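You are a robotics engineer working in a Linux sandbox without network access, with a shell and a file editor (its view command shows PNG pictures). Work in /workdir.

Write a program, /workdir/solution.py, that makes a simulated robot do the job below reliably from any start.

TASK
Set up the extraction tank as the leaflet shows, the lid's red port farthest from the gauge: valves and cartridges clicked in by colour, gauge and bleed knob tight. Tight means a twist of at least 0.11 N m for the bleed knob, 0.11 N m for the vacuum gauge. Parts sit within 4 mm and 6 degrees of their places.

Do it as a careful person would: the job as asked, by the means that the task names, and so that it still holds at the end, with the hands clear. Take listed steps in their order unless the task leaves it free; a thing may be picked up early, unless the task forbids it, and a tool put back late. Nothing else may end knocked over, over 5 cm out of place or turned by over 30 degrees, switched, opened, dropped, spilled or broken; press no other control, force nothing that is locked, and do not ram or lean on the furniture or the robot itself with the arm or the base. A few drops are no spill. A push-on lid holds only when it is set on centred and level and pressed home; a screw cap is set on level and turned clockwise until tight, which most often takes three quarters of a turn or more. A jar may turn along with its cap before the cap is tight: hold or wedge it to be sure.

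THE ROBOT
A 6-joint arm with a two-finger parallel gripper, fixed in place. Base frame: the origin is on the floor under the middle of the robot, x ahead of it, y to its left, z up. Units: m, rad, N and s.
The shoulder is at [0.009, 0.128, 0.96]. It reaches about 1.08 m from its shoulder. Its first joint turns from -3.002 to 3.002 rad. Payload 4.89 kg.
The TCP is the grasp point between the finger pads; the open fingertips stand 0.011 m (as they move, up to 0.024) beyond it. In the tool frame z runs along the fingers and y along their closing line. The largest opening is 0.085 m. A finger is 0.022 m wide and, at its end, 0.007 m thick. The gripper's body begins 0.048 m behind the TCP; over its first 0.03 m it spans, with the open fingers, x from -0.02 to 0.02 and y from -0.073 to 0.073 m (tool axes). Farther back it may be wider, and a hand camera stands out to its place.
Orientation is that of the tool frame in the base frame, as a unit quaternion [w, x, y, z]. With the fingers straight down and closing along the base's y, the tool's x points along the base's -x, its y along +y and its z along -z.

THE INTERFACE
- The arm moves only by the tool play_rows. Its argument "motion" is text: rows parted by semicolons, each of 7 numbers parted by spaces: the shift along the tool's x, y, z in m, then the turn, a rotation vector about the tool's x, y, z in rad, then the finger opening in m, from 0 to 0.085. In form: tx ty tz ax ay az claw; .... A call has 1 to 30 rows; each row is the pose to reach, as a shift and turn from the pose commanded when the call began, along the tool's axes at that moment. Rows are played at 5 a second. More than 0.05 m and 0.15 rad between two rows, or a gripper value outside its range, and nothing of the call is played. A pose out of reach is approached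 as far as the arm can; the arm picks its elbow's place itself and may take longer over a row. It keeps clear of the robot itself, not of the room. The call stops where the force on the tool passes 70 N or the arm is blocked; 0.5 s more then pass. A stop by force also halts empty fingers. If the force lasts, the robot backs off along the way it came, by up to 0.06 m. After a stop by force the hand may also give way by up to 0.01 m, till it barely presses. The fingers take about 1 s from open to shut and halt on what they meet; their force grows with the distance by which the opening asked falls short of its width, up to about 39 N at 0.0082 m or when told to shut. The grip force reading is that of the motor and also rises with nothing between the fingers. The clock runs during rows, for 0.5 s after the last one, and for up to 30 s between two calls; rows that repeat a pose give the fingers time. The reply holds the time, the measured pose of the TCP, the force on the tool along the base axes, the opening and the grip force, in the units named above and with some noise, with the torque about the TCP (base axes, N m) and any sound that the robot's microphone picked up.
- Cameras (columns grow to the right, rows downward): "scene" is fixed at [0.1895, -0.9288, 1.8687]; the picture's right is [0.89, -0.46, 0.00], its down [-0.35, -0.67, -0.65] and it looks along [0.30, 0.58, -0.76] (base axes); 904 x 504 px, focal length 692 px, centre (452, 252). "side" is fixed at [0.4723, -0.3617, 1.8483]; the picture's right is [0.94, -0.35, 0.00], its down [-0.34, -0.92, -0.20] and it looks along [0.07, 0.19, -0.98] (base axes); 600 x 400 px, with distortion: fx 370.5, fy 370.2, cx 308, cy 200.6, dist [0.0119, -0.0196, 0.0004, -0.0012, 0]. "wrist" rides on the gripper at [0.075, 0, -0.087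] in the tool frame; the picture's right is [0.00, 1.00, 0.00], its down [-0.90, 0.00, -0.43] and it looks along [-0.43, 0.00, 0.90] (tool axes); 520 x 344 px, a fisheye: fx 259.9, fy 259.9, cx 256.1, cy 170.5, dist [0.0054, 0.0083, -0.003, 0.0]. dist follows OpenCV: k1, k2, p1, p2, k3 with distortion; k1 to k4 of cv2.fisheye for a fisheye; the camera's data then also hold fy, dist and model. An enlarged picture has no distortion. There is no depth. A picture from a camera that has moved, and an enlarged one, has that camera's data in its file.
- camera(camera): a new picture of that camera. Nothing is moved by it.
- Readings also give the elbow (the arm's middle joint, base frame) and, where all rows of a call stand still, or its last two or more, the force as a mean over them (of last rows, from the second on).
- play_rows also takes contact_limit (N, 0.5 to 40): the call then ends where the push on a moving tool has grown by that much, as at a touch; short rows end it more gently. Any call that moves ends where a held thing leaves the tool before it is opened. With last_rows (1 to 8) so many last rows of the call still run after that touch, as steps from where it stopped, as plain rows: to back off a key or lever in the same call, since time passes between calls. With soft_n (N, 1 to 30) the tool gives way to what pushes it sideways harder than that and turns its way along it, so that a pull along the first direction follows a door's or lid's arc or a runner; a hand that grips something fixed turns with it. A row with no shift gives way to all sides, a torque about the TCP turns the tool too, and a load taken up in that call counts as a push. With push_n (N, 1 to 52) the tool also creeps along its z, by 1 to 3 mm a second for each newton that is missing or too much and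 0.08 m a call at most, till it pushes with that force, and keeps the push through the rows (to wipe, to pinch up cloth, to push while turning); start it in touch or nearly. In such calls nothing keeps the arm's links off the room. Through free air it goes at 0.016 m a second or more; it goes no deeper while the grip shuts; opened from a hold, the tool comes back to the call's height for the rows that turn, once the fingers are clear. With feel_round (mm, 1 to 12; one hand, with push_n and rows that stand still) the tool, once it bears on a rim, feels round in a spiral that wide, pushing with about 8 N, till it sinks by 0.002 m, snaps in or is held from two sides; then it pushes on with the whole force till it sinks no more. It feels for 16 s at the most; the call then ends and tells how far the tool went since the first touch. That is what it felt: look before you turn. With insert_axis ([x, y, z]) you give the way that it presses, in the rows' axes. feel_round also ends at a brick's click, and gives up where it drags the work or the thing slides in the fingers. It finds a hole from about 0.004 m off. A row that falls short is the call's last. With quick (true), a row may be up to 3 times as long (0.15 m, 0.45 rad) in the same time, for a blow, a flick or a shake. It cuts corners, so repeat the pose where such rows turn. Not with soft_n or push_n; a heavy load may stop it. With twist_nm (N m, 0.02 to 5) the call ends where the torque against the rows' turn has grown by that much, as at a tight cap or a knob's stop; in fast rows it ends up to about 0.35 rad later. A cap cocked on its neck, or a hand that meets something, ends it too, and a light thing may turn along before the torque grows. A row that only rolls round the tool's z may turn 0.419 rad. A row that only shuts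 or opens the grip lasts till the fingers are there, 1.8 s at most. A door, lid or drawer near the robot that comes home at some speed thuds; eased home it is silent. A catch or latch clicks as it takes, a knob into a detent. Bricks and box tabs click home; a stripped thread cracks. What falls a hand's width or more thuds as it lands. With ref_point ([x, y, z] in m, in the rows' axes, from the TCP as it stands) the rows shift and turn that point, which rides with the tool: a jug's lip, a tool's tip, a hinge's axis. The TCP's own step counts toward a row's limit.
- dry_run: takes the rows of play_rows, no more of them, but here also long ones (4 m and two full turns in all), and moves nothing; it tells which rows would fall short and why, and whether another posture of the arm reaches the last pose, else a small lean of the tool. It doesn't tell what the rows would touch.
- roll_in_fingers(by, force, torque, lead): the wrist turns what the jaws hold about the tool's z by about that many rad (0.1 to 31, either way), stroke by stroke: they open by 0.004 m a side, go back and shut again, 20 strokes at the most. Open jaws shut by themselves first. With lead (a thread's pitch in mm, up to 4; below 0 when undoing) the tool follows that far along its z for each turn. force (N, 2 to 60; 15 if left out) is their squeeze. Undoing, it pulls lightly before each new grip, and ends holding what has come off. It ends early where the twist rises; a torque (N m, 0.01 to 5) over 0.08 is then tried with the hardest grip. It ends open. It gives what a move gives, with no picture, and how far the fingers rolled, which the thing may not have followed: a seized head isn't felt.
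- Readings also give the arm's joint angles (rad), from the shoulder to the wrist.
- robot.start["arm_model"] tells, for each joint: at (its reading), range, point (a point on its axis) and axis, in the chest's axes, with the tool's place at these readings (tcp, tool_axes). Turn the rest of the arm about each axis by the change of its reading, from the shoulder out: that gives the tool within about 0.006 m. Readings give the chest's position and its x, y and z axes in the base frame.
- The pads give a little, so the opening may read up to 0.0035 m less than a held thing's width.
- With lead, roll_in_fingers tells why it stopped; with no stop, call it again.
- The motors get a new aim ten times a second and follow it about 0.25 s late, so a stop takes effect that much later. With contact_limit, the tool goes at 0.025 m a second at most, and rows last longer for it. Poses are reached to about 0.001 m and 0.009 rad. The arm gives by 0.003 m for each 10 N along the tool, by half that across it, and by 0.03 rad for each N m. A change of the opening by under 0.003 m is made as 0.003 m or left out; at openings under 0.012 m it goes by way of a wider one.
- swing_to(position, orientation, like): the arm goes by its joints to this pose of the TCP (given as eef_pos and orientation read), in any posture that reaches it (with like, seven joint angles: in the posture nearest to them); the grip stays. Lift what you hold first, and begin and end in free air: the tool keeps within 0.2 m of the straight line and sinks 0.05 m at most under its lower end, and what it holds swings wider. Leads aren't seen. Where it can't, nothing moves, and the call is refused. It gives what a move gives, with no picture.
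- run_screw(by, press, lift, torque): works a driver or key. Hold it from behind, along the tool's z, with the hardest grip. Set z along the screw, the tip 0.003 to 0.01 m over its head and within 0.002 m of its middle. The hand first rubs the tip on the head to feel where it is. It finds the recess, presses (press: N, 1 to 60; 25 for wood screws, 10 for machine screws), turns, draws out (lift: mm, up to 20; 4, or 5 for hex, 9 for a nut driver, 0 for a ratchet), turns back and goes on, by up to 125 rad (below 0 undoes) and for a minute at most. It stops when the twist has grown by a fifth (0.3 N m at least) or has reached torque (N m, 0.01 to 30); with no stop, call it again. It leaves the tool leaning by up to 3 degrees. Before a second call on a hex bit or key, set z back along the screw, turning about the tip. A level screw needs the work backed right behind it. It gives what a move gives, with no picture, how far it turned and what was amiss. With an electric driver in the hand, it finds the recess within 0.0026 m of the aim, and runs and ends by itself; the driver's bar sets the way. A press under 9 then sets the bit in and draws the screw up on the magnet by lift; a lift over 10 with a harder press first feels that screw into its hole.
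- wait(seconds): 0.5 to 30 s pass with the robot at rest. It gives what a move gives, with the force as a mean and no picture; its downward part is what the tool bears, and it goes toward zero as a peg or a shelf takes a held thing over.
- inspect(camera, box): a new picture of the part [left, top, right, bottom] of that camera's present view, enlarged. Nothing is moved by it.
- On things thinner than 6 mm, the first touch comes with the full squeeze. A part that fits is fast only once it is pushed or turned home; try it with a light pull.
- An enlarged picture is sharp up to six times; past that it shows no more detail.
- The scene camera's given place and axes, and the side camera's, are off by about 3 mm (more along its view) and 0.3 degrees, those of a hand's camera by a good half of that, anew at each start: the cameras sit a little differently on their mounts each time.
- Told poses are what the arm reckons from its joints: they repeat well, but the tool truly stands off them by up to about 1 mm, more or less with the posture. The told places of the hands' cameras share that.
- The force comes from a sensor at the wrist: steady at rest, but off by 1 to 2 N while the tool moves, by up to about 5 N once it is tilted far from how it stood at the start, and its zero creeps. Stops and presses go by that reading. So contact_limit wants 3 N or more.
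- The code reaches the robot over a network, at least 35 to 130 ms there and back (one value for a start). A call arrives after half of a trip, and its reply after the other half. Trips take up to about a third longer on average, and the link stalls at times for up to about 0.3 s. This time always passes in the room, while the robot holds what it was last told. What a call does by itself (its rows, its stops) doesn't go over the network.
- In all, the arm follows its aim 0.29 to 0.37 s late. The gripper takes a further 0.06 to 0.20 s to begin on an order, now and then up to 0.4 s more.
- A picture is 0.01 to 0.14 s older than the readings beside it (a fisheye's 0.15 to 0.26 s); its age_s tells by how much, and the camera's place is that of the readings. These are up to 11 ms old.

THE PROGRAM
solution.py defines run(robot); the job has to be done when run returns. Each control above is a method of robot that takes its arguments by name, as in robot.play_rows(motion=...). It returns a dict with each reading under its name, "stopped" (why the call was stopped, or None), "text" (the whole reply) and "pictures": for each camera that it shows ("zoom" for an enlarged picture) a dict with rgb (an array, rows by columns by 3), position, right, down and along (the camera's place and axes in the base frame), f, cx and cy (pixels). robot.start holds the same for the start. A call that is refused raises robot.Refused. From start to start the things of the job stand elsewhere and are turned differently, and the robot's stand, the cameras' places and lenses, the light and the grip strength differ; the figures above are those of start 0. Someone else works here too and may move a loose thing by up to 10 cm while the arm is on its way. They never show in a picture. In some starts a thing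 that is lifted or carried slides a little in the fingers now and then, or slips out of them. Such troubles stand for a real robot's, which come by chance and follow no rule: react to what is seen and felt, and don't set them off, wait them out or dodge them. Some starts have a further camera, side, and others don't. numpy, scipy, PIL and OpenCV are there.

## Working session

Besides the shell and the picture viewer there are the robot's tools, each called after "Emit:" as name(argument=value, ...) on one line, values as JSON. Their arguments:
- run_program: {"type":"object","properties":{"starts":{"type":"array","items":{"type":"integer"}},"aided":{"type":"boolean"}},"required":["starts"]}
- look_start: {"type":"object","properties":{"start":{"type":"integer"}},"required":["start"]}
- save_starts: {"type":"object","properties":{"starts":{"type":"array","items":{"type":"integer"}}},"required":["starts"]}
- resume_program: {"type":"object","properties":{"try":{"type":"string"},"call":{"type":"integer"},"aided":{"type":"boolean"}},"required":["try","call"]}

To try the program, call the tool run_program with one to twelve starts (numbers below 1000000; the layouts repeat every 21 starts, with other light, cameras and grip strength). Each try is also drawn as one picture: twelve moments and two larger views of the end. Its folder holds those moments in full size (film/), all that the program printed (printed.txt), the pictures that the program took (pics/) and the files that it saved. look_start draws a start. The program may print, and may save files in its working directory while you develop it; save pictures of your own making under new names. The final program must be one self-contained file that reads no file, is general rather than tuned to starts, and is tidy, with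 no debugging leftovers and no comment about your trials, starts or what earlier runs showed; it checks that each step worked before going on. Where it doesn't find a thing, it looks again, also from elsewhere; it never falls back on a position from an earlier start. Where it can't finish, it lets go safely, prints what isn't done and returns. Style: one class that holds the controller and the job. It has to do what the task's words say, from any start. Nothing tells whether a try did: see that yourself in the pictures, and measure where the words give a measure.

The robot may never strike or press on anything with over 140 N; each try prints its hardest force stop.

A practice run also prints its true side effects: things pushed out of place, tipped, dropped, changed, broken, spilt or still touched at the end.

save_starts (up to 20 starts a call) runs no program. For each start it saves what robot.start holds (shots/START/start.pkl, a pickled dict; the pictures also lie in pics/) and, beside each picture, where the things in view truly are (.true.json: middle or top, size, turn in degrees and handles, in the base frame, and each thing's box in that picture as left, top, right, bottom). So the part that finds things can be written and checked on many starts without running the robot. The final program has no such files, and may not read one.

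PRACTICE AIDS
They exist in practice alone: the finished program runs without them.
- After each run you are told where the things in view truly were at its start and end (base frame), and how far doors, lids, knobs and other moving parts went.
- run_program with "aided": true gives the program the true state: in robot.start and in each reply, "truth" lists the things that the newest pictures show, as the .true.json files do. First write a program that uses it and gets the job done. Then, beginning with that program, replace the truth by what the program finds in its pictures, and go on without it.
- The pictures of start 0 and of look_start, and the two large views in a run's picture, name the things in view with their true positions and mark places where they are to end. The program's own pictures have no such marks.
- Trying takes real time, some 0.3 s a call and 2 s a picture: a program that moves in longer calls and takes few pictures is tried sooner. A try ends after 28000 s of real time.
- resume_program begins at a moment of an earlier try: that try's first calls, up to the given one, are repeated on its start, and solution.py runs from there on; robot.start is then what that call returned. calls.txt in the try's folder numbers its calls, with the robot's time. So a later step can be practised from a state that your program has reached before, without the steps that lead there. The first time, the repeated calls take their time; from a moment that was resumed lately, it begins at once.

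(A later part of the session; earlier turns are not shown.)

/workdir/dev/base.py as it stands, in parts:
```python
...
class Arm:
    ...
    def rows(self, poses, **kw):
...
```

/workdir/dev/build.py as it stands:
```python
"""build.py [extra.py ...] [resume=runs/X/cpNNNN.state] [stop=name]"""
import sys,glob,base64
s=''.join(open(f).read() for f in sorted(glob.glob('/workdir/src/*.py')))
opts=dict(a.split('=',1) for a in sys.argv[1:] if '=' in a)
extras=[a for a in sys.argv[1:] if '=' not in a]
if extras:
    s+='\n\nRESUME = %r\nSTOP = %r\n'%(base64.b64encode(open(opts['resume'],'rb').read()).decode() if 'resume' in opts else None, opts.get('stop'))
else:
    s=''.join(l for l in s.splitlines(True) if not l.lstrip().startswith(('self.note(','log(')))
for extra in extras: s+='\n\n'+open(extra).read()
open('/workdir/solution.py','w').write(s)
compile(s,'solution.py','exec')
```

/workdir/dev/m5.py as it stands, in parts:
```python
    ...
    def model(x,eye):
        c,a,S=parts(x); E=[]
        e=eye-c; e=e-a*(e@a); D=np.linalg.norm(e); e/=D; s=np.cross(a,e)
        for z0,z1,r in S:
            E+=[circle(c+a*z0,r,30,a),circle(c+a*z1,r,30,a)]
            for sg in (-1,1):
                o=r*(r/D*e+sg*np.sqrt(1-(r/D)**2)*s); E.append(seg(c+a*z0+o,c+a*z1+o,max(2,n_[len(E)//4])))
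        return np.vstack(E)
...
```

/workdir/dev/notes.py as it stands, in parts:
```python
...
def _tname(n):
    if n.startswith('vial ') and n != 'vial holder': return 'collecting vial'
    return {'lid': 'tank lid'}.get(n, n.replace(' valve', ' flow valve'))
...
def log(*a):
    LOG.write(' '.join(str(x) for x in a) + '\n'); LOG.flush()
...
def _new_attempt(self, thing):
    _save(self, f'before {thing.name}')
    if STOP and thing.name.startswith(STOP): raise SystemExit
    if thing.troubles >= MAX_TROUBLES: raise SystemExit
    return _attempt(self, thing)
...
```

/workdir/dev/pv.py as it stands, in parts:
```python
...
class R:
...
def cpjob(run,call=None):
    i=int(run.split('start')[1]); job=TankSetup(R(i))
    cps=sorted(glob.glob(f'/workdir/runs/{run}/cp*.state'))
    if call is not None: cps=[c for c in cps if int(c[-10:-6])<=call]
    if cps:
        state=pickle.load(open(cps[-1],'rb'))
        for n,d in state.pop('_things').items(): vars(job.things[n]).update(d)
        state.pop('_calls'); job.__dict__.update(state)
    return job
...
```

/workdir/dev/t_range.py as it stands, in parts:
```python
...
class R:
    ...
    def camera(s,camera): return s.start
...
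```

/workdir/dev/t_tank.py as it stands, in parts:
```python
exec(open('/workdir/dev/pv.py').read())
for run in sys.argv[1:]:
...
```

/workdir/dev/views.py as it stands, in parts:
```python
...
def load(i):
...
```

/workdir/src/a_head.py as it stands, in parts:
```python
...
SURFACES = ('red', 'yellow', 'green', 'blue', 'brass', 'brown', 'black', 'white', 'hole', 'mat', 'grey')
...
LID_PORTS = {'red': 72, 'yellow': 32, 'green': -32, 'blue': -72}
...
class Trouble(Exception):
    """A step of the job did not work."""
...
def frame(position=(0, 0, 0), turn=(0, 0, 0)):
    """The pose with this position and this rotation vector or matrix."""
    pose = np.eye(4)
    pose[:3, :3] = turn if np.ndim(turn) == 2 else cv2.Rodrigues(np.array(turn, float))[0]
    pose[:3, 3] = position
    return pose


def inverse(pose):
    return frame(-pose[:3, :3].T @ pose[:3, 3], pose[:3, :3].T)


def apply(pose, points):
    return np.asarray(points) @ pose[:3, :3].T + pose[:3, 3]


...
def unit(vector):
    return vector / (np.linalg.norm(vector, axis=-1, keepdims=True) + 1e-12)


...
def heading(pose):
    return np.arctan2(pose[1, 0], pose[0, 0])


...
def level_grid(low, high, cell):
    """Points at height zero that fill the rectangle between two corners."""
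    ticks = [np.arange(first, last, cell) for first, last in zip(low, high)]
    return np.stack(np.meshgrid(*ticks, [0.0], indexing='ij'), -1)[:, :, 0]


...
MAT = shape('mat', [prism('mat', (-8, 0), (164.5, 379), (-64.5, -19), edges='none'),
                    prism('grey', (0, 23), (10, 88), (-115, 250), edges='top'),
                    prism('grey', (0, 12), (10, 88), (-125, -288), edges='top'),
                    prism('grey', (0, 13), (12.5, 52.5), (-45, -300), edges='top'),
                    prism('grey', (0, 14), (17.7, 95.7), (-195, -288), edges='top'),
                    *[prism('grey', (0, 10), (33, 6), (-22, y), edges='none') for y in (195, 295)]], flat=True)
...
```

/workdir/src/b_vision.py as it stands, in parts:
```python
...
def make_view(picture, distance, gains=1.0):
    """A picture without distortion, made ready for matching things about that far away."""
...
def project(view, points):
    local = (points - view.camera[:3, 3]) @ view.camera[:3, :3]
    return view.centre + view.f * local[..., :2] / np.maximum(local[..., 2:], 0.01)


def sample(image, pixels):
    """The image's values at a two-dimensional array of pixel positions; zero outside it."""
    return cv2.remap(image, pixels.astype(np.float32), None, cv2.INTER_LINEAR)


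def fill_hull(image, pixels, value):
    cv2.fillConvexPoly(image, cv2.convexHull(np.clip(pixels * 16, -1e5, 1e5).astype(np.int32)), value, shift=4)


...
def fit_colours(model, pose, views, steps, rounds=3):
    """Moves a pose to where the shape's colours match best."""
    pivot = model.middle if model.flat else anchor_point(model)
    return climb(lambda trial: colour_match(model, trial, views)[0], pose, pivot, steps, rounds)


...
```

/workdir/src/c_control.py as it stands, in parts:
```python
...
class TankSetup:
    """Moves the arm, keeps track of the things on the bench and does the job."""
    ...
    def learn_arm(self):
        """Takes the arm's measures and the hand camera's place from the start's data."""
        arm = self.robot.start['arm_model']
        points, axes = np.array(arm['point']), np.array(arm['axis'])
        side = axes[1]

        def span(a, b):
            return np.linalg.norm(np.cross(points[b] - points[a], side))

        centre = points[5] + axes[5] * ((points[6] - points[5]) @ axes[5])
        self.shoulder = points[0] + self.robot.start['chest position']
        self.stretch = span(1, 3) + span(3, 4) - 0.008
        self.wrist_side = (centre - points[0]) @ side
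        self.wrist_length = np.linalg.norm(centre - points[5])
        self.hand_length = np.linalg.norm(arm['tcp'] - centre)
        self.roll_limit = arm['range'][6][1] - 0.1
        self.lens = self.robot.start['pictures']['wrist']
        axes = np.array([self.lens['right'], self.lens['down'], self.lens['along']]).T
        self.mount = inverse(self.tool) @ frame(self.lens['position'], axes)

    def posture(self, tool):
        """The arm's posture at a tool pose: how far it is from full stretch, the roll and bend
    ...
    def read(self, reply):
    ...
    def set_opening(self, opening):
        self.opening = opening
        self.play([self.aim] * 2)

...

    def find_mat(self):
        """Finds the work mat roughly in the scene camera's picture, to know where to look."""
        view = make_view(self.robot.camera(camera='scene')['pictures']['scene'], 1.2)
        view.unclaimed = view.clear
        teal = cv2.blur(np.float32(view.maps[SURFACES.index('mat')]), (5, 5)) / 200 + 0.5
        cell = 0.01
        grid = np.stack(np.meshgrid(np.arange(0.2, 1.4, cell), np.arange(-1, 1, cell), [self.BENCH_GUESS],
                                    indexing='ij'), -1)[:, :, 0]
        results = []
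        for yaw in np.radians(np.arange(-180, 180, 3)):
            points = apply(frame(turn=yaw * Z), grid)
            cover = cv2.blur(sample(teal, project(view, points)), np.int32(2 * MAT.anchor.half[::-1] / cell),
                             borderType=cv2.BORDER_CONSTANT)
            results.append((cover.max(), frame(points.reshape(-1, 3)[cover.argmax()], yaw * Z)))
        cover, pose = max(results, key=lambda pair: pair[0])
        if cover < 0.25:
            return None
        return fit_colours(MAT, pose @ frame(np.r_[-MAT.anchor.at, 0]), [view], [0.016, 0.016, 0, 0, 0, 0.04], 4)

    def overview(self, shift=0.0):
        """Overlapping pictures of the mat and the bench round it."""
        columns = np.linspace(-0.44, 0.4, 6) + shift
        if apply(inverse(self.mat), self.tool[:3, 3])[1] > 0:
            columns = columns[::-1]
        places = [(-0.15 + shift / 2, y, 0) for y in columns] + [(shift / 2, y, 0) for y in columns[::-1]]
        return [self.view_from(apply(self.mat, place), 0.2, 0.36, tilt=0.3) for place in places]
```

View /tmp/a.png

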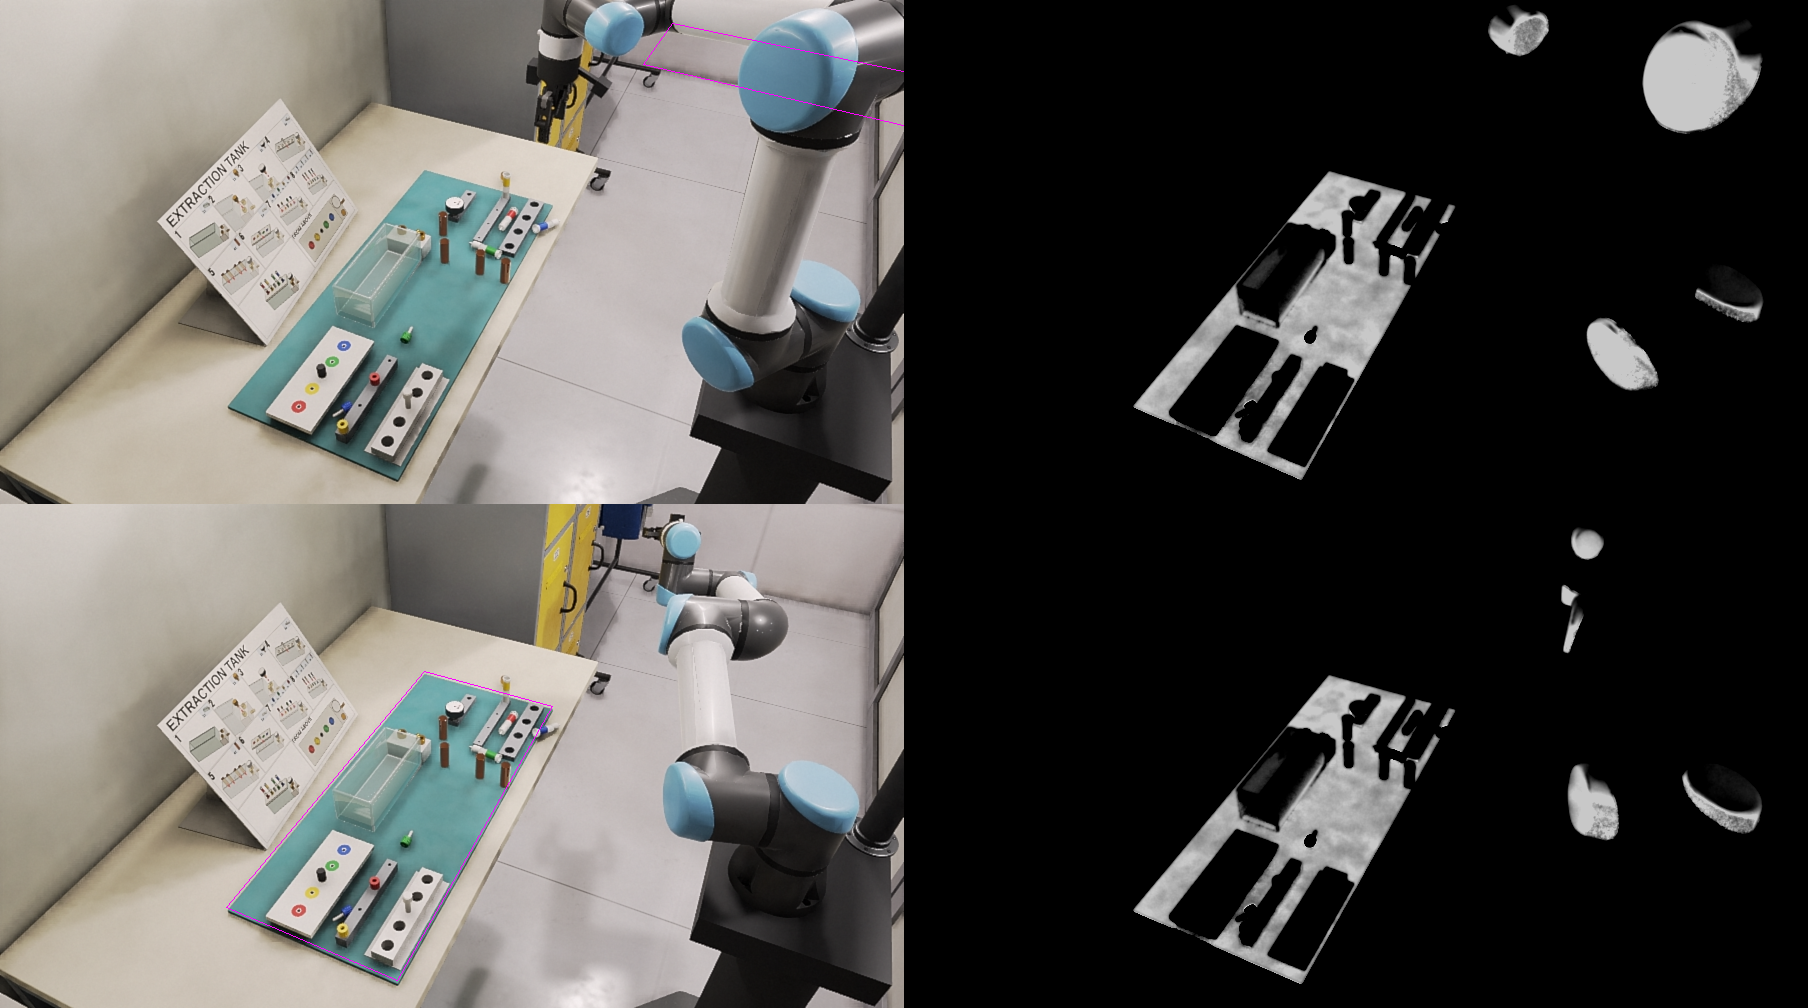

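```bash
cd /workdir && ls shots | sort -n | tr '\n' ' '; python3 - <<'EOF'
def sub(path, old, new):
    s=open(path).read(); assert s.count(old)==1, (path, old, s.count(old)); open(path,'w').write(s.replace(old,new))
c='src/c_control.py'
s=open(c).read(); a=s.index('    def find_mat'); b=s.index('    def overview')
s=s[:a]+'''    def find_mat(self):
        """Finds the work mat roughly in the scene camera's picture, to know where to look.
        The caps on the arm's joints are of a like colour, and so are left out."""
        view = make_view(self.robot.camera(camera='scene')['pictures']['scene'], 1.2)
        view.unclaimed = view.clear
        ball = unit(np.array(list(itertools.product((-1, 0, 1), repeat=3))))
        joints = [(self.shoulder, 0.2), (self.reply['elbow'], 0.15)]
        for joint, radius in joints + [(joint, 0.08) for joint in self.posture(self.tool).joints]:
            fill_hull(view.clear, project(view, joint + radius * ball), 0)
        teal = cv2.blur(np.float32(view.maps[SURFACES.index('mat')] / 200 + 0.5) * view.clear, (5, 5))
        cell = 0.01
        grid = level_grid((0.2, -1), (1.4, 1), cell) + self.BENCH_GUESS * Z
        in_reach = np.linalg.norm(grid - self.shoulder * Z, axis=2) < self.stretch + 0.2
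        results = []
        for yaw in np.radians(np.arange(-180, 180, 3)):
            points = apply(frame(turn=yaw * Z), grid)
            cover = cv2.blur(sample(teal, project(view, points)), np.int32(2 * MAT.anchor.half[::-1] / cell),
                             borderType=cv2.BORDER_CONSTANT) * in_reach
            results.append((cover.max(), frame(points.reshape(-1, 3)[cover.argmax()], yaw * Z)))
        cover, pose = max(results, key=lambda pair: pair[0])
        if cover < 0.25:
            return None
        return fit_colours(MAT, pose @ frame(np.r_[-MAT.anchor.at, 0]), [view], [0.016, 0.016, 0, 0, 0, 0.04], 4)

'''+s[b:]
open(c,'w').write(s)
EOF
cat > dev/t_mat.py <<'EOF'
exec(open('/workdir/dev/pv.py').read().replace("        cover, pose = max","XX"))
src=''.join(open(f).read() for f in sorted(glob.glob('/workdir/src/*.py'))).replace("        if cover < 0.25:","        self.cover=cover; self.clr=view.clear; self.second=max([c for c,p in results if np.linalg.norm(p[:3,3]-pose[:3,3])>0.45] or [0])\n        if cover < 0.25:")
exec(src)
TRUE={}
for r in sorted(glob.glob('/workdir/runs/02[6-9]_*')):
    c=sorted(glob.glob(r+'/cp*.state'))
    if c: TRUE[int(r.split('start')[1])%21]=pickle.load(open(c[0],'rb'))['mat']
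for i in map(int,sys.argv[1:]):
    job=TankSetup(R(i)); p=job.robot.start['pictures']['scene']
    job.robot.camera=lambda camera: dict(pictures=dict(scene=p))
    m=job.find_mat(); T=TRUE.get(i%21)
    e=None if m is None or T is None else inverse(T)@m
    print(i,'cover %.2f 2nd %.2f'%(job.cover,job.second),'none' if e is None else f'{(e[:2,3]*1e3).round(0)} {np.degrees(heading(e)):.0f}', 'BAD' if e is None or np.linalg.norm(e[:2,3])>0.03 or abs(heading(e))>0.06 else '',end=' | ',flush=True)
print(job.stretch)
EOF
```

```text
0 1 2 3 4 5 6 7 8 9 10 11 12 13 14 15 16 17 18 19 
```

Emit:
save_starts(starts=[25,42,43,44,45,46,47,48,49,50,51,52,53,54,55,56,57,58,59,60])

```text
shots/25: start.pkl, pics/000_scene.true.json, pics/000_wrist.true.json, pics/000_side.true.json
shots/42: start.pkl, pics/000_scene.true.json, pics/000_wrist.true.json, pics/000_side.true.json
shots/43: start.pkl, pics/000_scene.true.json, pics/000_wrist.true.json, pics/000_side.true.json
shots/44: start.pkl, pics/000_scene.true.json, pics/000_wrist.true.json, pics/000_side.true.json
shots/45: start.pkl, pics/000_scene.true.json, pics/000_wrist.true.json, pics/000_side.true.json
shots/46: start.pkl, pics/000_scene.true.json, pics/000_wrist.true.json, pics/000_side.true.json
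shots/47: start.pkl, pics/000_scene.true.json, pics/000_wrist.true.json, pics/000_side.true.json
shots/48: start.pkl, pics/000_scene.true.json, pics/000_wrist.true.json, pics/000_side.true.json
shots/49: start.pkl, pics/000_scene.true.json, pics/000_wrist.true.json, pics/000_side.true.json
shots/50: start.pkl, pics/000_scene.true.json, pics/000_wrist.true.json, pics/000_side.true.json
shots/51: start.pkl, pics/000_scene.true.json, pics/000_wrist.true.json, pics/000_side.true.json
shots/52: start.pkl, pics/000_scene.true.json, pics/000_wrist.true.json, pics/000_side.true.json
shots/53: start.pkl, pics/000_scene.true.json, pics/000_wrist.true.json, pics/000_side.true.json
shots/54: start.pkl, pics/000_scene.true.json, pics/000_wrist.true.json, pics/000_side.true.json
shots/55: start.pkl, pics/000_scene.true.json, pics/000_wrist.true.json, pics/000_side.true.json
shots/56: start.pkl, pics/000_scene.true.json, pics/000_wrist.true.json, pics/000_side.true.json
shots/57: start.pkl, pics/000_scene.true.json, pics/000_wrist.true.json, pics/000_side.true.json
shots/58: start.pkl, pics/000_scene.true.json, pics/000_wrist.true.json, pics/000_side.true.json
shots/59: start.pkl, pics/000_scene.true.json, pics/000_wrist.true.json, pics/000_side.true.json
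shots/60: start.pkl, pics/000_scene.true.json, pics/000_wrist.true.json, pics/000_side.true.json
```

Emit:
save_starts(starts=[61,63,64,65,66,67,68,69,70,71,72,73,74,75,76,77,78,79,80,81])

```text
shots/61: start.pkl, pics/000_scene.true.json, pics/000_wrist.true.json, pics/000_side.true.json
shots/63: start.pkl, pics/000_scene.true.json, pics/000_wrist.true.json, pics/000_side.true.json
shots/64: start.pkl, pics/000_scene.true.json, pics/000_wrist.true.json, pics/000_side.true.json
shots/65: start.pkl, pics/000_scene.true.json, pics/000_wrist.true.json, pics/000_side.true.json
shots/66: start.pkl, pics/000_scene.true.json, pics/000_wrist.true.json, pics/000_side.true.json
shots/67: start.pkl, pics/000_scene.true.json, pics/000_wrist.true.json, pics/000_side.true.json
shots/68: start.pkl, pics/000_scene.true.json, pics/000_wrist.true.json, pics/000_side.true.json
shots/69: start.pkl, pics/000_scene.true.json, pics/000_wrist.true.json, pics/000_side.true.json
shots/70: start.pkl, pics/000_scene.true.json, pics/000_wrist.true.json, pics/000_side.true.json
shots/71: start.pkl, pics/000_scene.true.json, pics/000_wrist.true.json, pics/000_side.true.json
shots/72: start.pkl, pics/000_scene.true.json, pics/000_wrist.true.json, pics/000_side.true.json
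shots/73: start.pkl, pics/000_scene.true.json, pics/000_wrist.true.json, pics/000_side.true.json
shots/74: start.pkl, pics/000_scene.true.json, pics/000_wrist.true.json, pics/000_side.true.json
shots/75: start.pkl, pics/000_scene.true.json, pics/000_wrist.true.json, pics/000_side.true.json
shots/76: start.pkl, pics/000_scene.true.json, pics/000_wrist.true.json, pics/000_side.true.json
shots/77: start.pkl, pics/000_scene.true.json, pics/000_wrist.true.json, pics/000_side.true.json
shots/78: start.pkl, pics/000_scene.true.json, pics/000_wrist.true.json, pics/000_side.true.json
shots/79: start.pkl, pics/000_scene.true.json, pics/000_wrist.true.json, pics/000_side.true.json
shots/80: start.pkl, pics/000_scene.true.json, pics/000_wrist.true.json, pics/000_side.true.json
shots/81: start.pkl, pics/000_scene.true.json, pics/000_wrist.true.json, pics/000_side.true.json
```

```bash
cd /workdir && L=($(ls shots | sort -n)) && (timeout 550 python3 dev/t_mat.py ${L[@]:0:30} > /tmp/d1.txt 2>&1 & timeout 550 python3 dev/t_mat.py ${L[@]:30} > /tmp/d2.txt 2>&1; wait); cat /tmp/d1.txt /tmp/d2.txt
```

```text
0 cover 0.58 2nd 0.01 [-1. -0.] 0  | 1 cover 0.49 2nd 0.00 [-5.  8.] -0  | 2 cover 0.41 2nd 0.00 [ 2. -7.] 1  | 3 cover 0.55 2nd 0.01 [ 3. -1.] -0  | 4 cover 0.50 2nd 0.01 [-0.  4.] 0  | 5 cover 0.47 2nd 0.01 [-11.  -7.] 0  | 6 cover 0.61 2nd 0.00 [13.  5.] -0  | 7 cover 0.54 2nd 0.00 [-9. -3.] 1  | 8 cover 0.51 2nd 0.00 [-4. -1.] -0  | 9 cover 0.51 2nd 0.00 [ 8. -3.] 0  | 10 cover 0.57 2nd 0.00 [-5. -2.] -0  | 11 cover 0.63 2nd 0.05 [3. 5.] -0  | 12 cover 0.64 2nd 0.01 [1. 1.] -0  | 13 cover 0.56 2nd 0.00 [ 3. -4.] -0  | 14 cover 0.44 2nd 0.00 [10.  4.] 0  | 15 cover 0.55 2nd 0.03 [ 4. -7.] -0  | 16 cover 0.57 2nd 0.09 [-14.  -3.] 0  | 17 cover 0.57 2nd 0.00 [ 2. -6.] -1  | 18 cover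 0.57 2nd 0.01 [10. -5.] -1  | 19 cover 0.52 2nd 0.00 [1. 1.] -0  | 25 cover 0.47 2nd 0.18 [ 4. -4.] -0  | 42 cover 0.57 2nd 0.04 [ 1. -6.] 0  | 43 cover 0.60 2nd 0.00 [6. 7.] 0  | 44 cover 0.52 2nd 0.00 [ 0. -9.] -0  | 45 cover 0.63 2nd 0.07 [ 3. -1.] -0  | 46 cover 0.64 2nd 0.11 [-2. -5.] -0  | 47 cover 0.66 2nd 0.09 [-7.  1.] -0  | 48 cover 0.37 2nd 0.00 [ 5. -9.] -0  | 49 cover 0.56 2nd 0.01 [ 5. 12.] -0  | 50 cover 0.38 2nd 0.00 [-2. -7.] -0  | 0.8089668946028366
51 cover 0.52 2nd 0.09 [4. 1.] 0  | 52 cover 0.57 2nd 0.00 [-1.  2.] -0  | 53 cover 0.59 2nd 0.00 [-3. -7.] -0  | 54 cover 0.43 2nd 0.00 [-11.  -9.] -0  | 55 cover 0.50 2nd 0.01 [-4.  2.] 0  | 56 cover 0.55 2nd 0.00 [10.  2.] -0  | 57 cover 0.40 2nd 0.00 [ 2. -7.] -0  | 58 cover 0.62 2nd 0.02 [ 4. -4.] -0  | 59 cover 0.42 2nd 0.00 [ 2. -8.] -1  | 60 cover 0.57 2nd 0.01 [-0.  3.] -0  | 61 cover 0.57 2nd 0.00 [9. 1.] 0  | 63 cover 0.44 2nd 0.00 [-9.  4.] 1  | 64 cover 0.50 2nd 0.00 [11. -4.] -0  | 65 cover 0.60 2nd 0.06 [ 6. -5.] -0  | 66 cover 0.45 2nd 0.00 [-1. -1.] -0  | 67 cover 0.59 2nd 0.01 [ 4. -5.] -0  | 68 cover 0.52 2nd 0.00 [1. 3.] -0  | 69 cover 0.64 2nd 0.00 [5. 5.] -0  | 70 cover 0.47 2nd 0.00 [-7. -3.] 0  | 71 cover 0.59 2nd 0.00 [-6. -7.] -0  | 72 cover 0.64 2nd 0.00 [-7. -2.] 0  | 73 cover 0.52 2nd 0.00 [-3.  2.] 0  | 74 cover 0.59 2nd 0.00 [5. 5.] -0  | 75 cover 0.58 2nd 0.01 [3. 1.] -0  | 76 cover 0.51 2nd 0.00 [-5.  1.] 1  | 77 cover 0.61 2nd 0.00 [ 2. -6.] 0  | 78 cover 0.58 2nd 0.17 [-8. -1.] -0  | 79 cover 0.57 2nd 0.00 [0. 5.] 0  | 80 cover 0.58 2nd 0.00 [-2. -5.] -0  | 81 cover 0.56 2nd 0.02 [-4. -5.] -0  | 0.8089966668362387
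```

```bash
cd /workdir && cat > dev/xdrop.py <<'EOF'
_travel = TankSetup.travel
_rng = [None]; _drops = {}
def _drop_travel(self, target):
    if _rng[0] is None:
        _rng[0] = r = np.random.default_rng(int(abs(self.mat[0, 3] * 1e7)) % 100003)
        c = list(LID_PORTS)
        names = ['lid', f'vial {r.integers(1, 5)}', f'{r.choice(c)} valve', f'{r.choice(c)} cartridge', str(r.choice(['bleed knob', 'vacuum gauge']))]
        if r.random() < 0.6: names.append('vial holder')
        _drops.update({n: r.uniform(0.1, 1.0) for n in names}); log('DROPS', _drops)
    if not (self.held and self.held.thing.name in _drops): return _travel(self, target)
    share = _drops.pop(self.held.thing.name)
    play, got = self.play, []
    self.play = lambda poses: got.extend(poses)
    _travel(self, target); del self.play
    k = max(1, int(share * len(got))); rows = got[:k + 2]
    w = min(self.width + 0.005, 0.085)
    self.play(rows + [rows[-1]] * 3, [0.0] * (k - 1) + [w] * (len(rows) - k + 4))
    self.set_opening(0.0)
    log(f'INJECT {self.held.thing.name} share {share:.2f} at mat', (apply(inverse(self.mat), rows[min(k, len(rows) - 1)][:3, 3]) * 1e3).round(), 'w', self.width)
    raise Trouble('injected drop')
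TankSetup.travel = _drop_travel
def _give_up(self, thing):
    if thing.troubles >= 4:
        log('GAVE UP', thing.name, [t for t in self.truth if t['name'] == _tname(thing.name)][:0])
        if thing.model.kind in ('holder', 'lid'): raise SystemExit
        thing.done = True
        if thing.model.kind == 'valve': self.things[thing.name.replace('valve', 'cartridge')].done = True
        return
    return _new_attempt(self, thing)
TankSetup.do_step = _give_up
_look = TankSetup.look_at_cartridges
TankSetup.look_at_cartridges = lambda self: None if any(t.troubles >= 4 for t in self.things.values()) else _look(self)
EOF
python3 dev/build.py dev/notes.py dev/xdrop.py && echo ok
```

```text
ok
```

Emit:
run_program(starts=[42,44,47,48,54,57,59,61], aided=true)

```text
start 42: the program ran to its end; ended at 2694 s after 1559 calls; force stops 0; side effects: none; picture: runs/032_start42/film.png
truly, at the start (base frame, m): vial holder middle [0.582, 0.186, 0.781], turned -97.0 degrees; collecting vial middle [0.724, -0.32, 0.776], turned 90.0 degrees; collecting vial middle [0.616, -0.221, 0.776], turned 28.0 degrees; collecting vial middle [0.687, -0.315, 0.776], turned -139.0 degrees; collecting vial middle [0.565, -0.505, 0.776], turned 5.0 degrees; tank lid middle [0.767, 0.1, 0.776], turned -90.0 degrees; red flow valve middle [0.648, 0.058, 0.756], turned -120.0 degrees; red cartridge middle [0.701, -0.423, 0.757], turned 73.0 degrees; yellow flow valve middle [0.706, 0.166, 0.756], turned 77.0 degrees; yellow cartridge middle [0.691, -0.544, 0.757], turned -172.0 degrees; green flow valve middle [0.634, -0.006, 0.756], turned 4.0 degrees; green cartridge middle [0.718, -0.357, 0.757], turned 105.0 degrees; blue flow valve middle [0.677, 0.126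, 0.768], turned -90.0 degrees; blue cartridge middle [0.667, -0.464, 0.788], turned -90.0 degrees; bleed knob middle [0.742, -0.586, 0.753], turned 163.0 degrees; vacuum gauge middle [0.774, -0.428, 0.769], turned -36.0 degrees
truly, at the end (base frame, m): vial holder middle [0.795, -0.15, 0.789], turned -89.0 degrees; collecting vial middle [0.795, -0.221, 0.787], turned 46.0 degrees; collecting vial middle [0.794, -0.077, 0.787], turned -16.0 degrees; collecting vial middle [0.794, -0.117, 0.787], turned -138.0 degrees; collecting vial middle [0.795, -0.182, 0.787], turned -120.0 degrees; tank lid middle [0.795, -0.149, 0.842], turned -89.0 degrees; red flow valve middle [0.794, -0.077, 0.836], turned 154.0 degrees; red cartridge middle [0.794, -0.077, 0.882], turned 178.0 degrees; yellow flow valve middle [0.795, -0.117, 0.836], turned -64.0 degrees; yellow cartridge middle [0.795, -0.118, 0.882], turned -56.0 degrees; green flow valve middle [0.796, -0.181, 0.836], turned 67.0 degrees; green cartridge middle [0.796, -0.181, 0.882], turned 154.0 degrees; blue flow valve middle [0.796, -0.221, 0.836], turned -118.0 degrees; blue cartridge middle [0.796, -0.221, 0.882], turned -105.0 degrees; bleed knob middle [0.77, -0.281, 0.801], turned 169.0 degrees; vacuum gauge middle [0.814, -0.281, 0.809], turned -49.0 degrees
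The tank is set up.

start 44: the program ran to its end; ended at 2403 s after 1398 calls; force stops 1, the hardest at 70 N; side effects: none; picture: runs/032_start44/film.png
truly, at the start (base frame, m): vial holder middle [0.602, 0.195, 0.781], turned -90.0 degrees; collecting vial middle [0.646, -0.232, 0.776], turned 125.0 degrees; collecting vial middle [0.799, -0.352, 0.776], turned -108.0 degrees; collecting vial middle [0.71, -0.226, 0.776], turned -146.0 degrees; collecting vial middle [0.847, -0.324, 0.776], turned 126.0 degrees; tank lid middle [0.767, 0.2, 0.776], turned -90.0 degrees; red flow valve middle [0.677, 0.174, 0.768], turned -90.0 degrees; red cartridge middle [0.667, -0.312, 0.788], turned -90.0 degrees; yellow flow valve middle [0.677, 0.278, 0.768], turned -90.0 degrees; yellow cartridge middle [0.695, -0.4, 0.757], turned -110.0 degrees; green flow valve middle [0.675, 0.089, 0.756], turned 158.0 degrees; green cartridge middle [0.624, -0.165, 0.757], turned -110.0 degrees; blue flow valve middle [0.677, 0.226, 0.768], turned -90.0 degrees; blue cartridge middle [0.632, -0.375, 0.757], turned 90.0 degrees; bleed knob middle [0.747, -0.39, 0.764], turned -90.0 degrees; vacuum gauge middle [0.747, -0.31, 0.772], turned -90.0 degrees
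truly, at the end (base frame, m): vial holder middle [0.793, -0.051, 0.789], turned -90.0 degrees; collecting vial middle [0.792, -0.083, 0.787], turned 111.0 degrees; collecting vial middle [0.793, -0.02, 0.787], turned -138.0 degrees; collecting vial middle [0.803, -0.105, 0.788], turned 146.0 degrees; collecting vial middle [0.793, 0.02, 0.787], turned 81.0 degrees; tank lid middle [0.792, -0.052, 0.842], turned -90.0 degrees; red flow valve middle [0.792, 0.02, 0.836], turned -105.0 degrees; red cartridge middle [0.792, 0.02, 0.882], turned -45.0 degrees; yellow flow valve middle [0.792, -0.02, 0.836], turned -141.0 degrees; yellow cartridge middle [0.792, -0.02, 0.882], turned -170.0 degrees; green flow valve middle [0.792, -0.084, 0.836], turned -129.0 degrees; green cartridge middle [0.792, -0.084, 0.882], turned 162.0 degrees; blue flow valve middle [0.791, -0.124, 0.836], turned 150.0 degrees; blue cartridge middle [0.792, -0.124, 0.882], turned 179.0 degrees; bleed knob middle [0.766, -0.18, 0.801], turned -119.0 degrees; vacuum gauge middle [0.81, -0.181, 0.809], turned -108.0 degrees
The tank is set up.

start 47: the program ran to its end; ended at 3450 s after 2008 calls; force stops 0; side effects: xt valve green on the floor; picture: runs/032_start47/film.png
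truly, at the start (base frame, m): vial holder middle [0.652, 0.295, 0.781], turned -90.0 degrees; collecting vial middle [0.647, 0.038, 0.776], turned 30.0 degrees; collecting vial middle [0.644, -0.099, 0.776], turned 166.0 degrees; collecting vial middle [0.633, -0.008, 0.776], turned -25.0 degrees; collecting vial middle [0.86, -0.251, 0.776], turned 153.0 degrees; tank lid middle [0.817, 0.3, 0.776], turned -90.0 degrees; red flow valve middle [0.717, 0.191, 0.756], turned -21.0 degrees; red cartridge middle [0.615, -0.22, 0.757], turned -91.0 degrees; yellow flow valve middle [0.703, 0.375, 0.756], turned 93.0 degrees; yellow cartridge middle [0.745, -0.382, 0.749], turned -72.0 degrees; green flow valve middle [0.666, 0.168, 0.756], turned -11.0 degrees; green cartridge middle [0.777, -0.144, 0.757], turned 92.0 degrees; blue flow valve middle [0.727, 0.326, 0.768], turned -90.0 degrees; blue cartridge middle [0.686, -0.28, 0.757], turned 86.0 degrees; bleed knob middle [0.823, -0.326, 0.761], turned 43.0 degrees; vacuum gauge middle [0.797, -0.21, 0.772], turned -90.0 degrees
truly, at the end (base frame, m): vial holder middle [0.841, 0.049, 0.789], turned -91.0 degrees; collecting vial middle [0.841, 0.081, 0.787], turned -11.0 degrees; collecting vial middle [0.842, 0.122, 0.787], turned -105.0 degrees; collecting vial middle [0.841, 0.017, 0.787], turned -70.0 degrees; collecting vial middle [0.841, -0.023, 0.787], turned 107.0 degrees; tank lid middle [0.842, 0.05, 0.842], turned -91.0 degrees; red flow valve middle [0.843, 0.122, 0.836], turned 127.0 degrees; red cartridge middle [0.843, 0.122, 0.882], turned -169.0 degrees; yellow flow valve middle [0.842, 0.082, 0.836], turned 51.0 degrees; yellow cartridge middle [0.842, 0.082, 0.882], turned -141.0 degrees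; green flow valve middle [0.085, 0.408, 0.009], turned -163.0 degrees; green cartridge middle [0.779, -0.144, 0.757], turned 11.0 degrees; blue flow valve middle [0.841, -0.022, 0.836], turned -124.0 degrees; blue cartridge middle [0.841, -0.022, 0.882], turned 55.0 degrees; bleed knob middle [0.813, -0.08, 0.801], turned 36.0 degrees; vacuum gauge middle [0.857, -0.081, 0.809], turned -56.0 degrees
The tank is set up.

start 48: the program ran to its end; ended at 3064 s after 1715 calls; force stops 1, the hardest at 70 N; side effects: none; picture: runs/032_start48/film.png
truly, at the start (base frame, m): vial holder middle [0.589, 0.571, 0.78], turned -111.0 degrees; collecting vial middle [0.563, 0.028, 0.776], turned -15.0 degrees; collecting vial middle [0.629, 0.255, 0.776], turned 6.0 degrees; collecting vial middle [0.711, -0.005, 0.776], turned 99.0 degrees; collecting vial middle [0.596, 0.087, 0.776], turned 2.0 degrees; tank lid middle [0.767, 0.45, 0.776], turned -90.0 degrees; red flow valve middle [0.712, 0.396, 0.756], turned 31.0 degrees; red cartridge middle [0.633, -0.046, 0.757], turned 171.0 degrees; yellow flow valve middle [0.699, 0.564, 0.757], turned 8.0 degrees; yellow cartridge middle [0.682, -0.189, 0.757], turned 110.0 degrees; green flow valve middle [0.684, 0.338, 0.756], turned 0.0 degrees; green cartridge middle [0.667, 0.072, 0.757], turned 82.0 degrees; blue flow valve middle [0.677, 0.476, 0.768], turned -90.0 degrees; blue cartridge middle [0.702, -0.113, 0.757], turned -50.0 degrees; bleed knob middle [0.747, -0.14, 0.764], turned -90.0 degrees; vacuum gauge middle [0.747, -0.06, 0.772], turned -90.0 degrees
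truly, at the end (base frame, m): vial holder middle [0.793, 0.2, 0.789], turned -90.0 degrees; collecting vial middle [0.793, 0.128, 0.787], turned -76.0 degrees; collecting vial middle [0.794, 0.273, 0.787], turned 50.0 degrees; collecting vial middle [0.793, 0.168, 0.787], turned 122.0 degrees; collecting vial middle [0.793, 0.232, 0.787], turned 47.0 degrees; tank lid middle [0.793, 0.202, 0.842], turned -90.0 degrees; red flow valve middle [0.794, 0.274, 0.836], turned -161.0 degrees; red cartridge middle [0.794, 0.274, 0.882], turned 167.0 degrees; yellow flow valve middle [0.794, 0.234, 0.836], turned 63.0 degrees; yellow cartridge middle [0.794, 0.234, 0.882], turned 168.0 degrees; green flow valve middle [0.793, 0.17, 0.836], turned -93.0 degrees; green cartridge middle [0.793, 0.17, 0.882], turned -33.0 degrees; blue flow valve middle [0.793, 0.13, 0.836], turned 20.0 degrees; blue cartridge middle [0.793, 0.13, 0.882], turned -170.0 degrees; bleed knob middle [0.768, 0.071, 0.801], turned -171.0 degrees; vacuum gauge middle [0.812, 0.071, 0.809], turned -127.0 degrees
The tank is set up.

start 54: the program ran to its end; ended at 2851 s after 1591 calls; force stops 0; side effects: none; picture: runs/032_start54/film.png
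truly, at the start (base frame, m): vial holder middle [0.554, -0.346, 0.781], turned 47.0 degrees; collecting vial middle [0.599, -0.443, 0.776], turned 96.0 degrees; collecting vial middle [0.462, -0.577, 0.776], turned 73.0 degrees; collecting vial middle [0.283, -0.694, 0.776], turned 5.0 degrees; collecting vial middle [0.4, -0.622, 0.776], turned -78.0 degrees; tank lid middle [0.754, -0.401, 0.776], turned -135.0 degrees; red flow valve middle [0.648, -0.352, 0.757], turned -44.0 degrees; red cartridge middle [0.347, -0.715, 0.757], turned -50.0 degrees; yellow flow valve middle [0.772, -0.264, 0.751], turned 80.0 degrees; yellow cartridge middle [0.204, -0.807, 0.752], turned -124.0 degrees; green flow valve middle [0.636, -0.392, 0.768], turned -135.0 degrees; green cartridge middle [0.397, -0.692, 0.757], turned -4.0 degrees; blue flow valve middle [0.759, -0.296, 0.757], turned 125.0 degrees; blue cartridge middle [0.308, -0.76, 0.757], turned -55.0 degrees; bleed knob middle [0.287, -0.85, 0.761], turned -58.0 degrees; vacuum gauge middle [0.38, -0.747, 0.772], turned -135.0 degrees
truly, at the end (base frame, m): vial holder middle [0.597, -0.596, 0.789], turned 45.0 degrees; collecting vial middle [0.575, -0.619, 0.787], turned 34.0 degrees; collecting vial middle [0.62, -0.573, 0.787], turned 44.0 degrees; collecting vial middle [0.546, -0.646, 0.787], turned -24.0 degrees; collecting vial middle [0.649, -0.545, 0.787], turned 10.0 degrees; tank lid middle [0.6, -0.595, 0.842], turned -135.0 degrees; red flow valve middle [0.651, -0.545, 0.836], turned 127.0 degrees; red cartridge middle [0.651, -0.545, 0.882], turned 65.0 degrees; yellow flow valve middle [0.623, -0.573, 0.836], turned -121.0 degrees; yellow cartridge middle [0.623, -0.573, 0.882], turned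 146.0 degrees; green flow valve middle [0.577, -0.618, 0.836], turned 179.0 degrees; green cartridge middle [0.705, -0.65, 0.749], turned 140.0 degrees; blue flow valve middle [0.548, -0.646, 0.836], turned 126.0 degrees; blue cartridge middle [0.548, -0.646, 0.882], turned 121.0 degrees; bleed knob middle [0.487, -0.668, 0.801], turned 59.0 degrees; vacuum gauge middle [0.518, -0.7, 0.809], turned -163.0 degrees
The tank is set up.

start 57: the program ran to its end; ended at 4371 s after 2444 calls; force stops 0; side effects: xt valve green on the floor; picture: runs/032_start57/film.png
truly, at the start (base frame, m): vial holder middle [0.652, 0.295, 0.781], turned -90.0 degrees; collecting vial middle [0.766, -0.252, 0.776], turned -95.0 degrees; collecting vial middle [0.708, -0.039, 0.776], turned -72.0 degrees; collecting vial middle [0.75, -0.038, 0.776], turned 179.0 degrees; collecting vial middle [0.63, -0.389, 0.75], turned 3.0 degrees; tank lid middle [0.817, 0.3, 0.776], turned -90.0 degrees; red flow valve middle [0.727, 0.274, 0.768], turned -90.0 degrees; red cartridge middle [0.71, -0.127, 0.757], turned 149.0 degrees; yellow flow valve middle [0.759, 0.382, 0.756], turned 133.0 degrees; yellow cartridge middle [0.76, -0.291, 0.757], turned 48.0 degrees; green flow valve middle [0.704, 0.154, 0.756], turned 109.0 degrees; green cartridge middle [0.764, -0.086, 0.757], turned 100.0 degrees; blue flow valve middle [0.727, 0.326, 0.768], turned -90.0 degrees; blue cartridge middle [0.683, -0.232, 0.757], turned 77.0 degrees; bleed knob middle [0.805, -0.333, 0.761], turned 119.0 degrees; vacuum gauge middle [0.802, -0.179, 0.769], turned -97.0 degrees
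truly, at the end (base frame, m): vial holder middle [0.841, 0.048, 0.789], turned -89.0 degrees; collecting vial middle [0.842, 0.016, 0.787], turned -90.0 degrees; collecting vial middle [0.841, 0.12, 0.787], turned -131.0 degrees; collecting vial middle [0.841, 0.08, 0.787], turned 150.0 degrees; collecting vial middle [0.843, -0.024, 0.787], turned -28.0 degrees; tank lid middle [0.839, 0.047, 0.842], turned -90.0 degrees; red flow valve middle [0.838, 0.119, 0.836], turned -179.0 degrees; red cartridge middle [0.838, 0.12, 0.882], turned -142.0 degrees; yellow flow valve middle [0.839, 0.079, 0.836], turned 95.0 degrees; yellow cartridge middle [0.766, -0.554, 0.749], turned 96.0 degrees; green flow valve middle [0.368, -0.223, 0.009], turned 53.0 degrees; green cartridge middle [0.766, -0.085, 0.757], turned 19.0 degrees; blue flow valve middle [0.84, -0.025, 0.836], turned -120.0 degrees; blue cartridge middle [0.84, -0.025, 0.882], turned 176.0 degrees; bleed knob middle [0.815, -0.081, 0.801], turned 44.0 degrees; vacuum gauge middle [0.981, -0.086, 0.755], turned -71.0 degrees
The tank is set up.

start 59: the program ran to its end; ended at 3104 s after 1714 calls; force stops 0; side effects: none; picture: runs/032_start59/film.png
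truly, at the start (base frame, m): vial holder middle [0.682, -0.067, 0.781], turned 160.0 degrees; collecting vial middle [0.646, -0.154, 0.776], turned 77.0 degrees; collecting vial middle [0.789, -0.297, 0.776], turned -120.0 degrees; collecting vial middle [0.723, -0.237, 0.776], turned -62.0 degrees; collecting vial middle [0.892, -0.42, 0.776], turned 106.0 degrees; tank lid middle [0.817, 0.15, 0.776], turned -90.0 degrees; red flow valve middle [0.718, 0.038, 0.756], turned -40.0 degrees; red cartridge middle [0.751, -0.35, 0.757], turned -24.0 degrees; yellow flow valve middle [0.723, 0.254, 0.756], turned 111.0 degrees; yellow cartridge middle [0.719, -0.51, 0.754], turned -155.0 degrees; green flow valve middle [0.651, 0.021, 0.757], turned -14.0 degrees; green cartridge middle [0.694, -0.318, 0.757], turned -2.0 degrees; blue flow valve middle [0.75, 0.153, 0.756], turned 10.0 degrees; blue cartridge middle [0.684, -0.41, 0.757], turned -18.0 degrees; bleed knob middle [0.816, -0.491, 0.761], turned 64.0 degrees; vacuum gauge middle [0.843, -0.375, 0.769], turned -88.0 degrees
truly, at the end (base frame, m): vial holder middle [0.84, -0.099, 0.789], turned 89.0 degrees; collecting vial middle [0.839, -0.17, 0.787], turned 31.0 degrees; collecting vial middle [0.84, -0.132, 0.787], turned -136.0 degrees; collecting vial middle [0.841, -0.067, 0.787], turned -68.0 degrees; collecting vial middle [0.841, -0.027, 0.787], turned 45.0 degrees; tank lid middle [0.841, -0.101, 0.842], turned -91.0 degrees; red flow valve middle [0.842, -0.029, 0.836], turned -43.0 degrees; red cartridge middle [0.842, -0.029, 0.882], turned 175.0 degrees; yellow flow valve middle [0.842, -0.069, 0.836], turned 7.0 degrees; yellow cartridge middle [0.842, -0.069, 0.882], turned -174.0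 degrees; green flow valve middle [0.84, -0.133, 0.836], turned -176.0 degrees; green cartridge middle [0.84, -0.133, 0.882], turned 108.0 degrees; blue flow valve middle [0.84, -0.173, 0.836], turned -173.0 degrees; blue cartridge middle [0.839, -0.173, 0.882], turned -111.0 degrees; bleed knob middle [0.813, -0.23, 0.801], turned 58.0 degrees; vacuum gauge middle [0.857, -0.231, 0.809], turned -116.0 degrees
The tank is set up.

start 61: the program ran to its end; ended at 3309 s after 1965 calls; force stops 0; side effects: xt cartridge yellow on the floor; picture: runs/032_start61/film.png
truly, at the start (base frame, m): vial holder middle [0.605, 0.142, 0.781], turned -88.0 degrees; collecting vial middle [0.752, -0.014, 0.776], turned 18.0 degrees; collecting vial middle [0.597, -0.062, 0.776], turned -90.0 degrees; collecting vial middle [0.628, -0.016, 0.776], turned -111.0 degrees; collecting vial middle [0.597, -0.166, 0.776], turned -90.0 degrees; tank lid middle [0.767, 0.45, 0.776], turned -90.0 degrees; red flow valve middle [0.703, 0.394, 0.756], turned -53.0 degrees; red cartridge middle [0.667, -0.062, 0.788], turned -90.0 degrees; yellow flow valve middle [0.675, 0.551, 0.756], turned 117.0 degrees; yellow cartridge middle [0.715, -0.209, 0.752], turned -112.0 degrees; green flow valve middle [0.702, 0.32, 0.756], turned 109.0 degrees; green cartridge middle [0.702, 0.073, 0.757], turned 43.0 degrees; blue flow valve middle [0.677, 0.476, 0.768], turned -90.0 degrees; blue cartridge middle [0.629, -0.083, 0.757], turned 100.0 degrees; bleed knob middle [0.77, -0.192, 0.761], turned 26.0 degrees; vacuum gauge middle [0.747, -0.06, 0.772], turned -90.0 degrees
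truly, at the end (base frame, m): vial holder middle [0.793, 0.2, 0.789], turned -90.0 degrees; collecting vial middle [0.794, 0.271, 0.787], turned 103.0 degrees; collecting vial middle [0.793, 0.231, 0.787], turned -30.0 degrees; collecting vial middle [0.793, 0.168, 0.787], turned -52.0 degrees; collecting vial middle [0.793, 0.128, 0.787], turned -150.0 degrees; tank lid middle [0.793, 0.2, 0.842], turned -90.0 degrees; red flow valve middle [0.794, 0.272, 0.836], turned 52.0 degrees; red cartridge middle [0.794, 0.272, 0.882], turned -69.0 degrees; yellow flow valve middle [0.794, 0.232, 0.836], turned -108.0 degrees; yellow cartridge middle [0.204, 0.244, 0.009], turned -114.0 degrees; green flow valve middle [0.793, 0.168, 0.836], turned -81.0 degrees; green cartridge middle [0.793, 0.168, 0.882], turned 168.0 degrees; blue flow valve middle [0.793, 0.128, 0.836], turned -120.0 degrees; blue cartridge middle [0.793, 0.128, 0.882], turned 158.0 degrees; bleed knob middle [0.767, 0.069, 0.801], turned -15.0 degrees; vacuum gauge middle [0.811, 0.069, 0.809], turned 88.0 degrees
The tank is set up.
```

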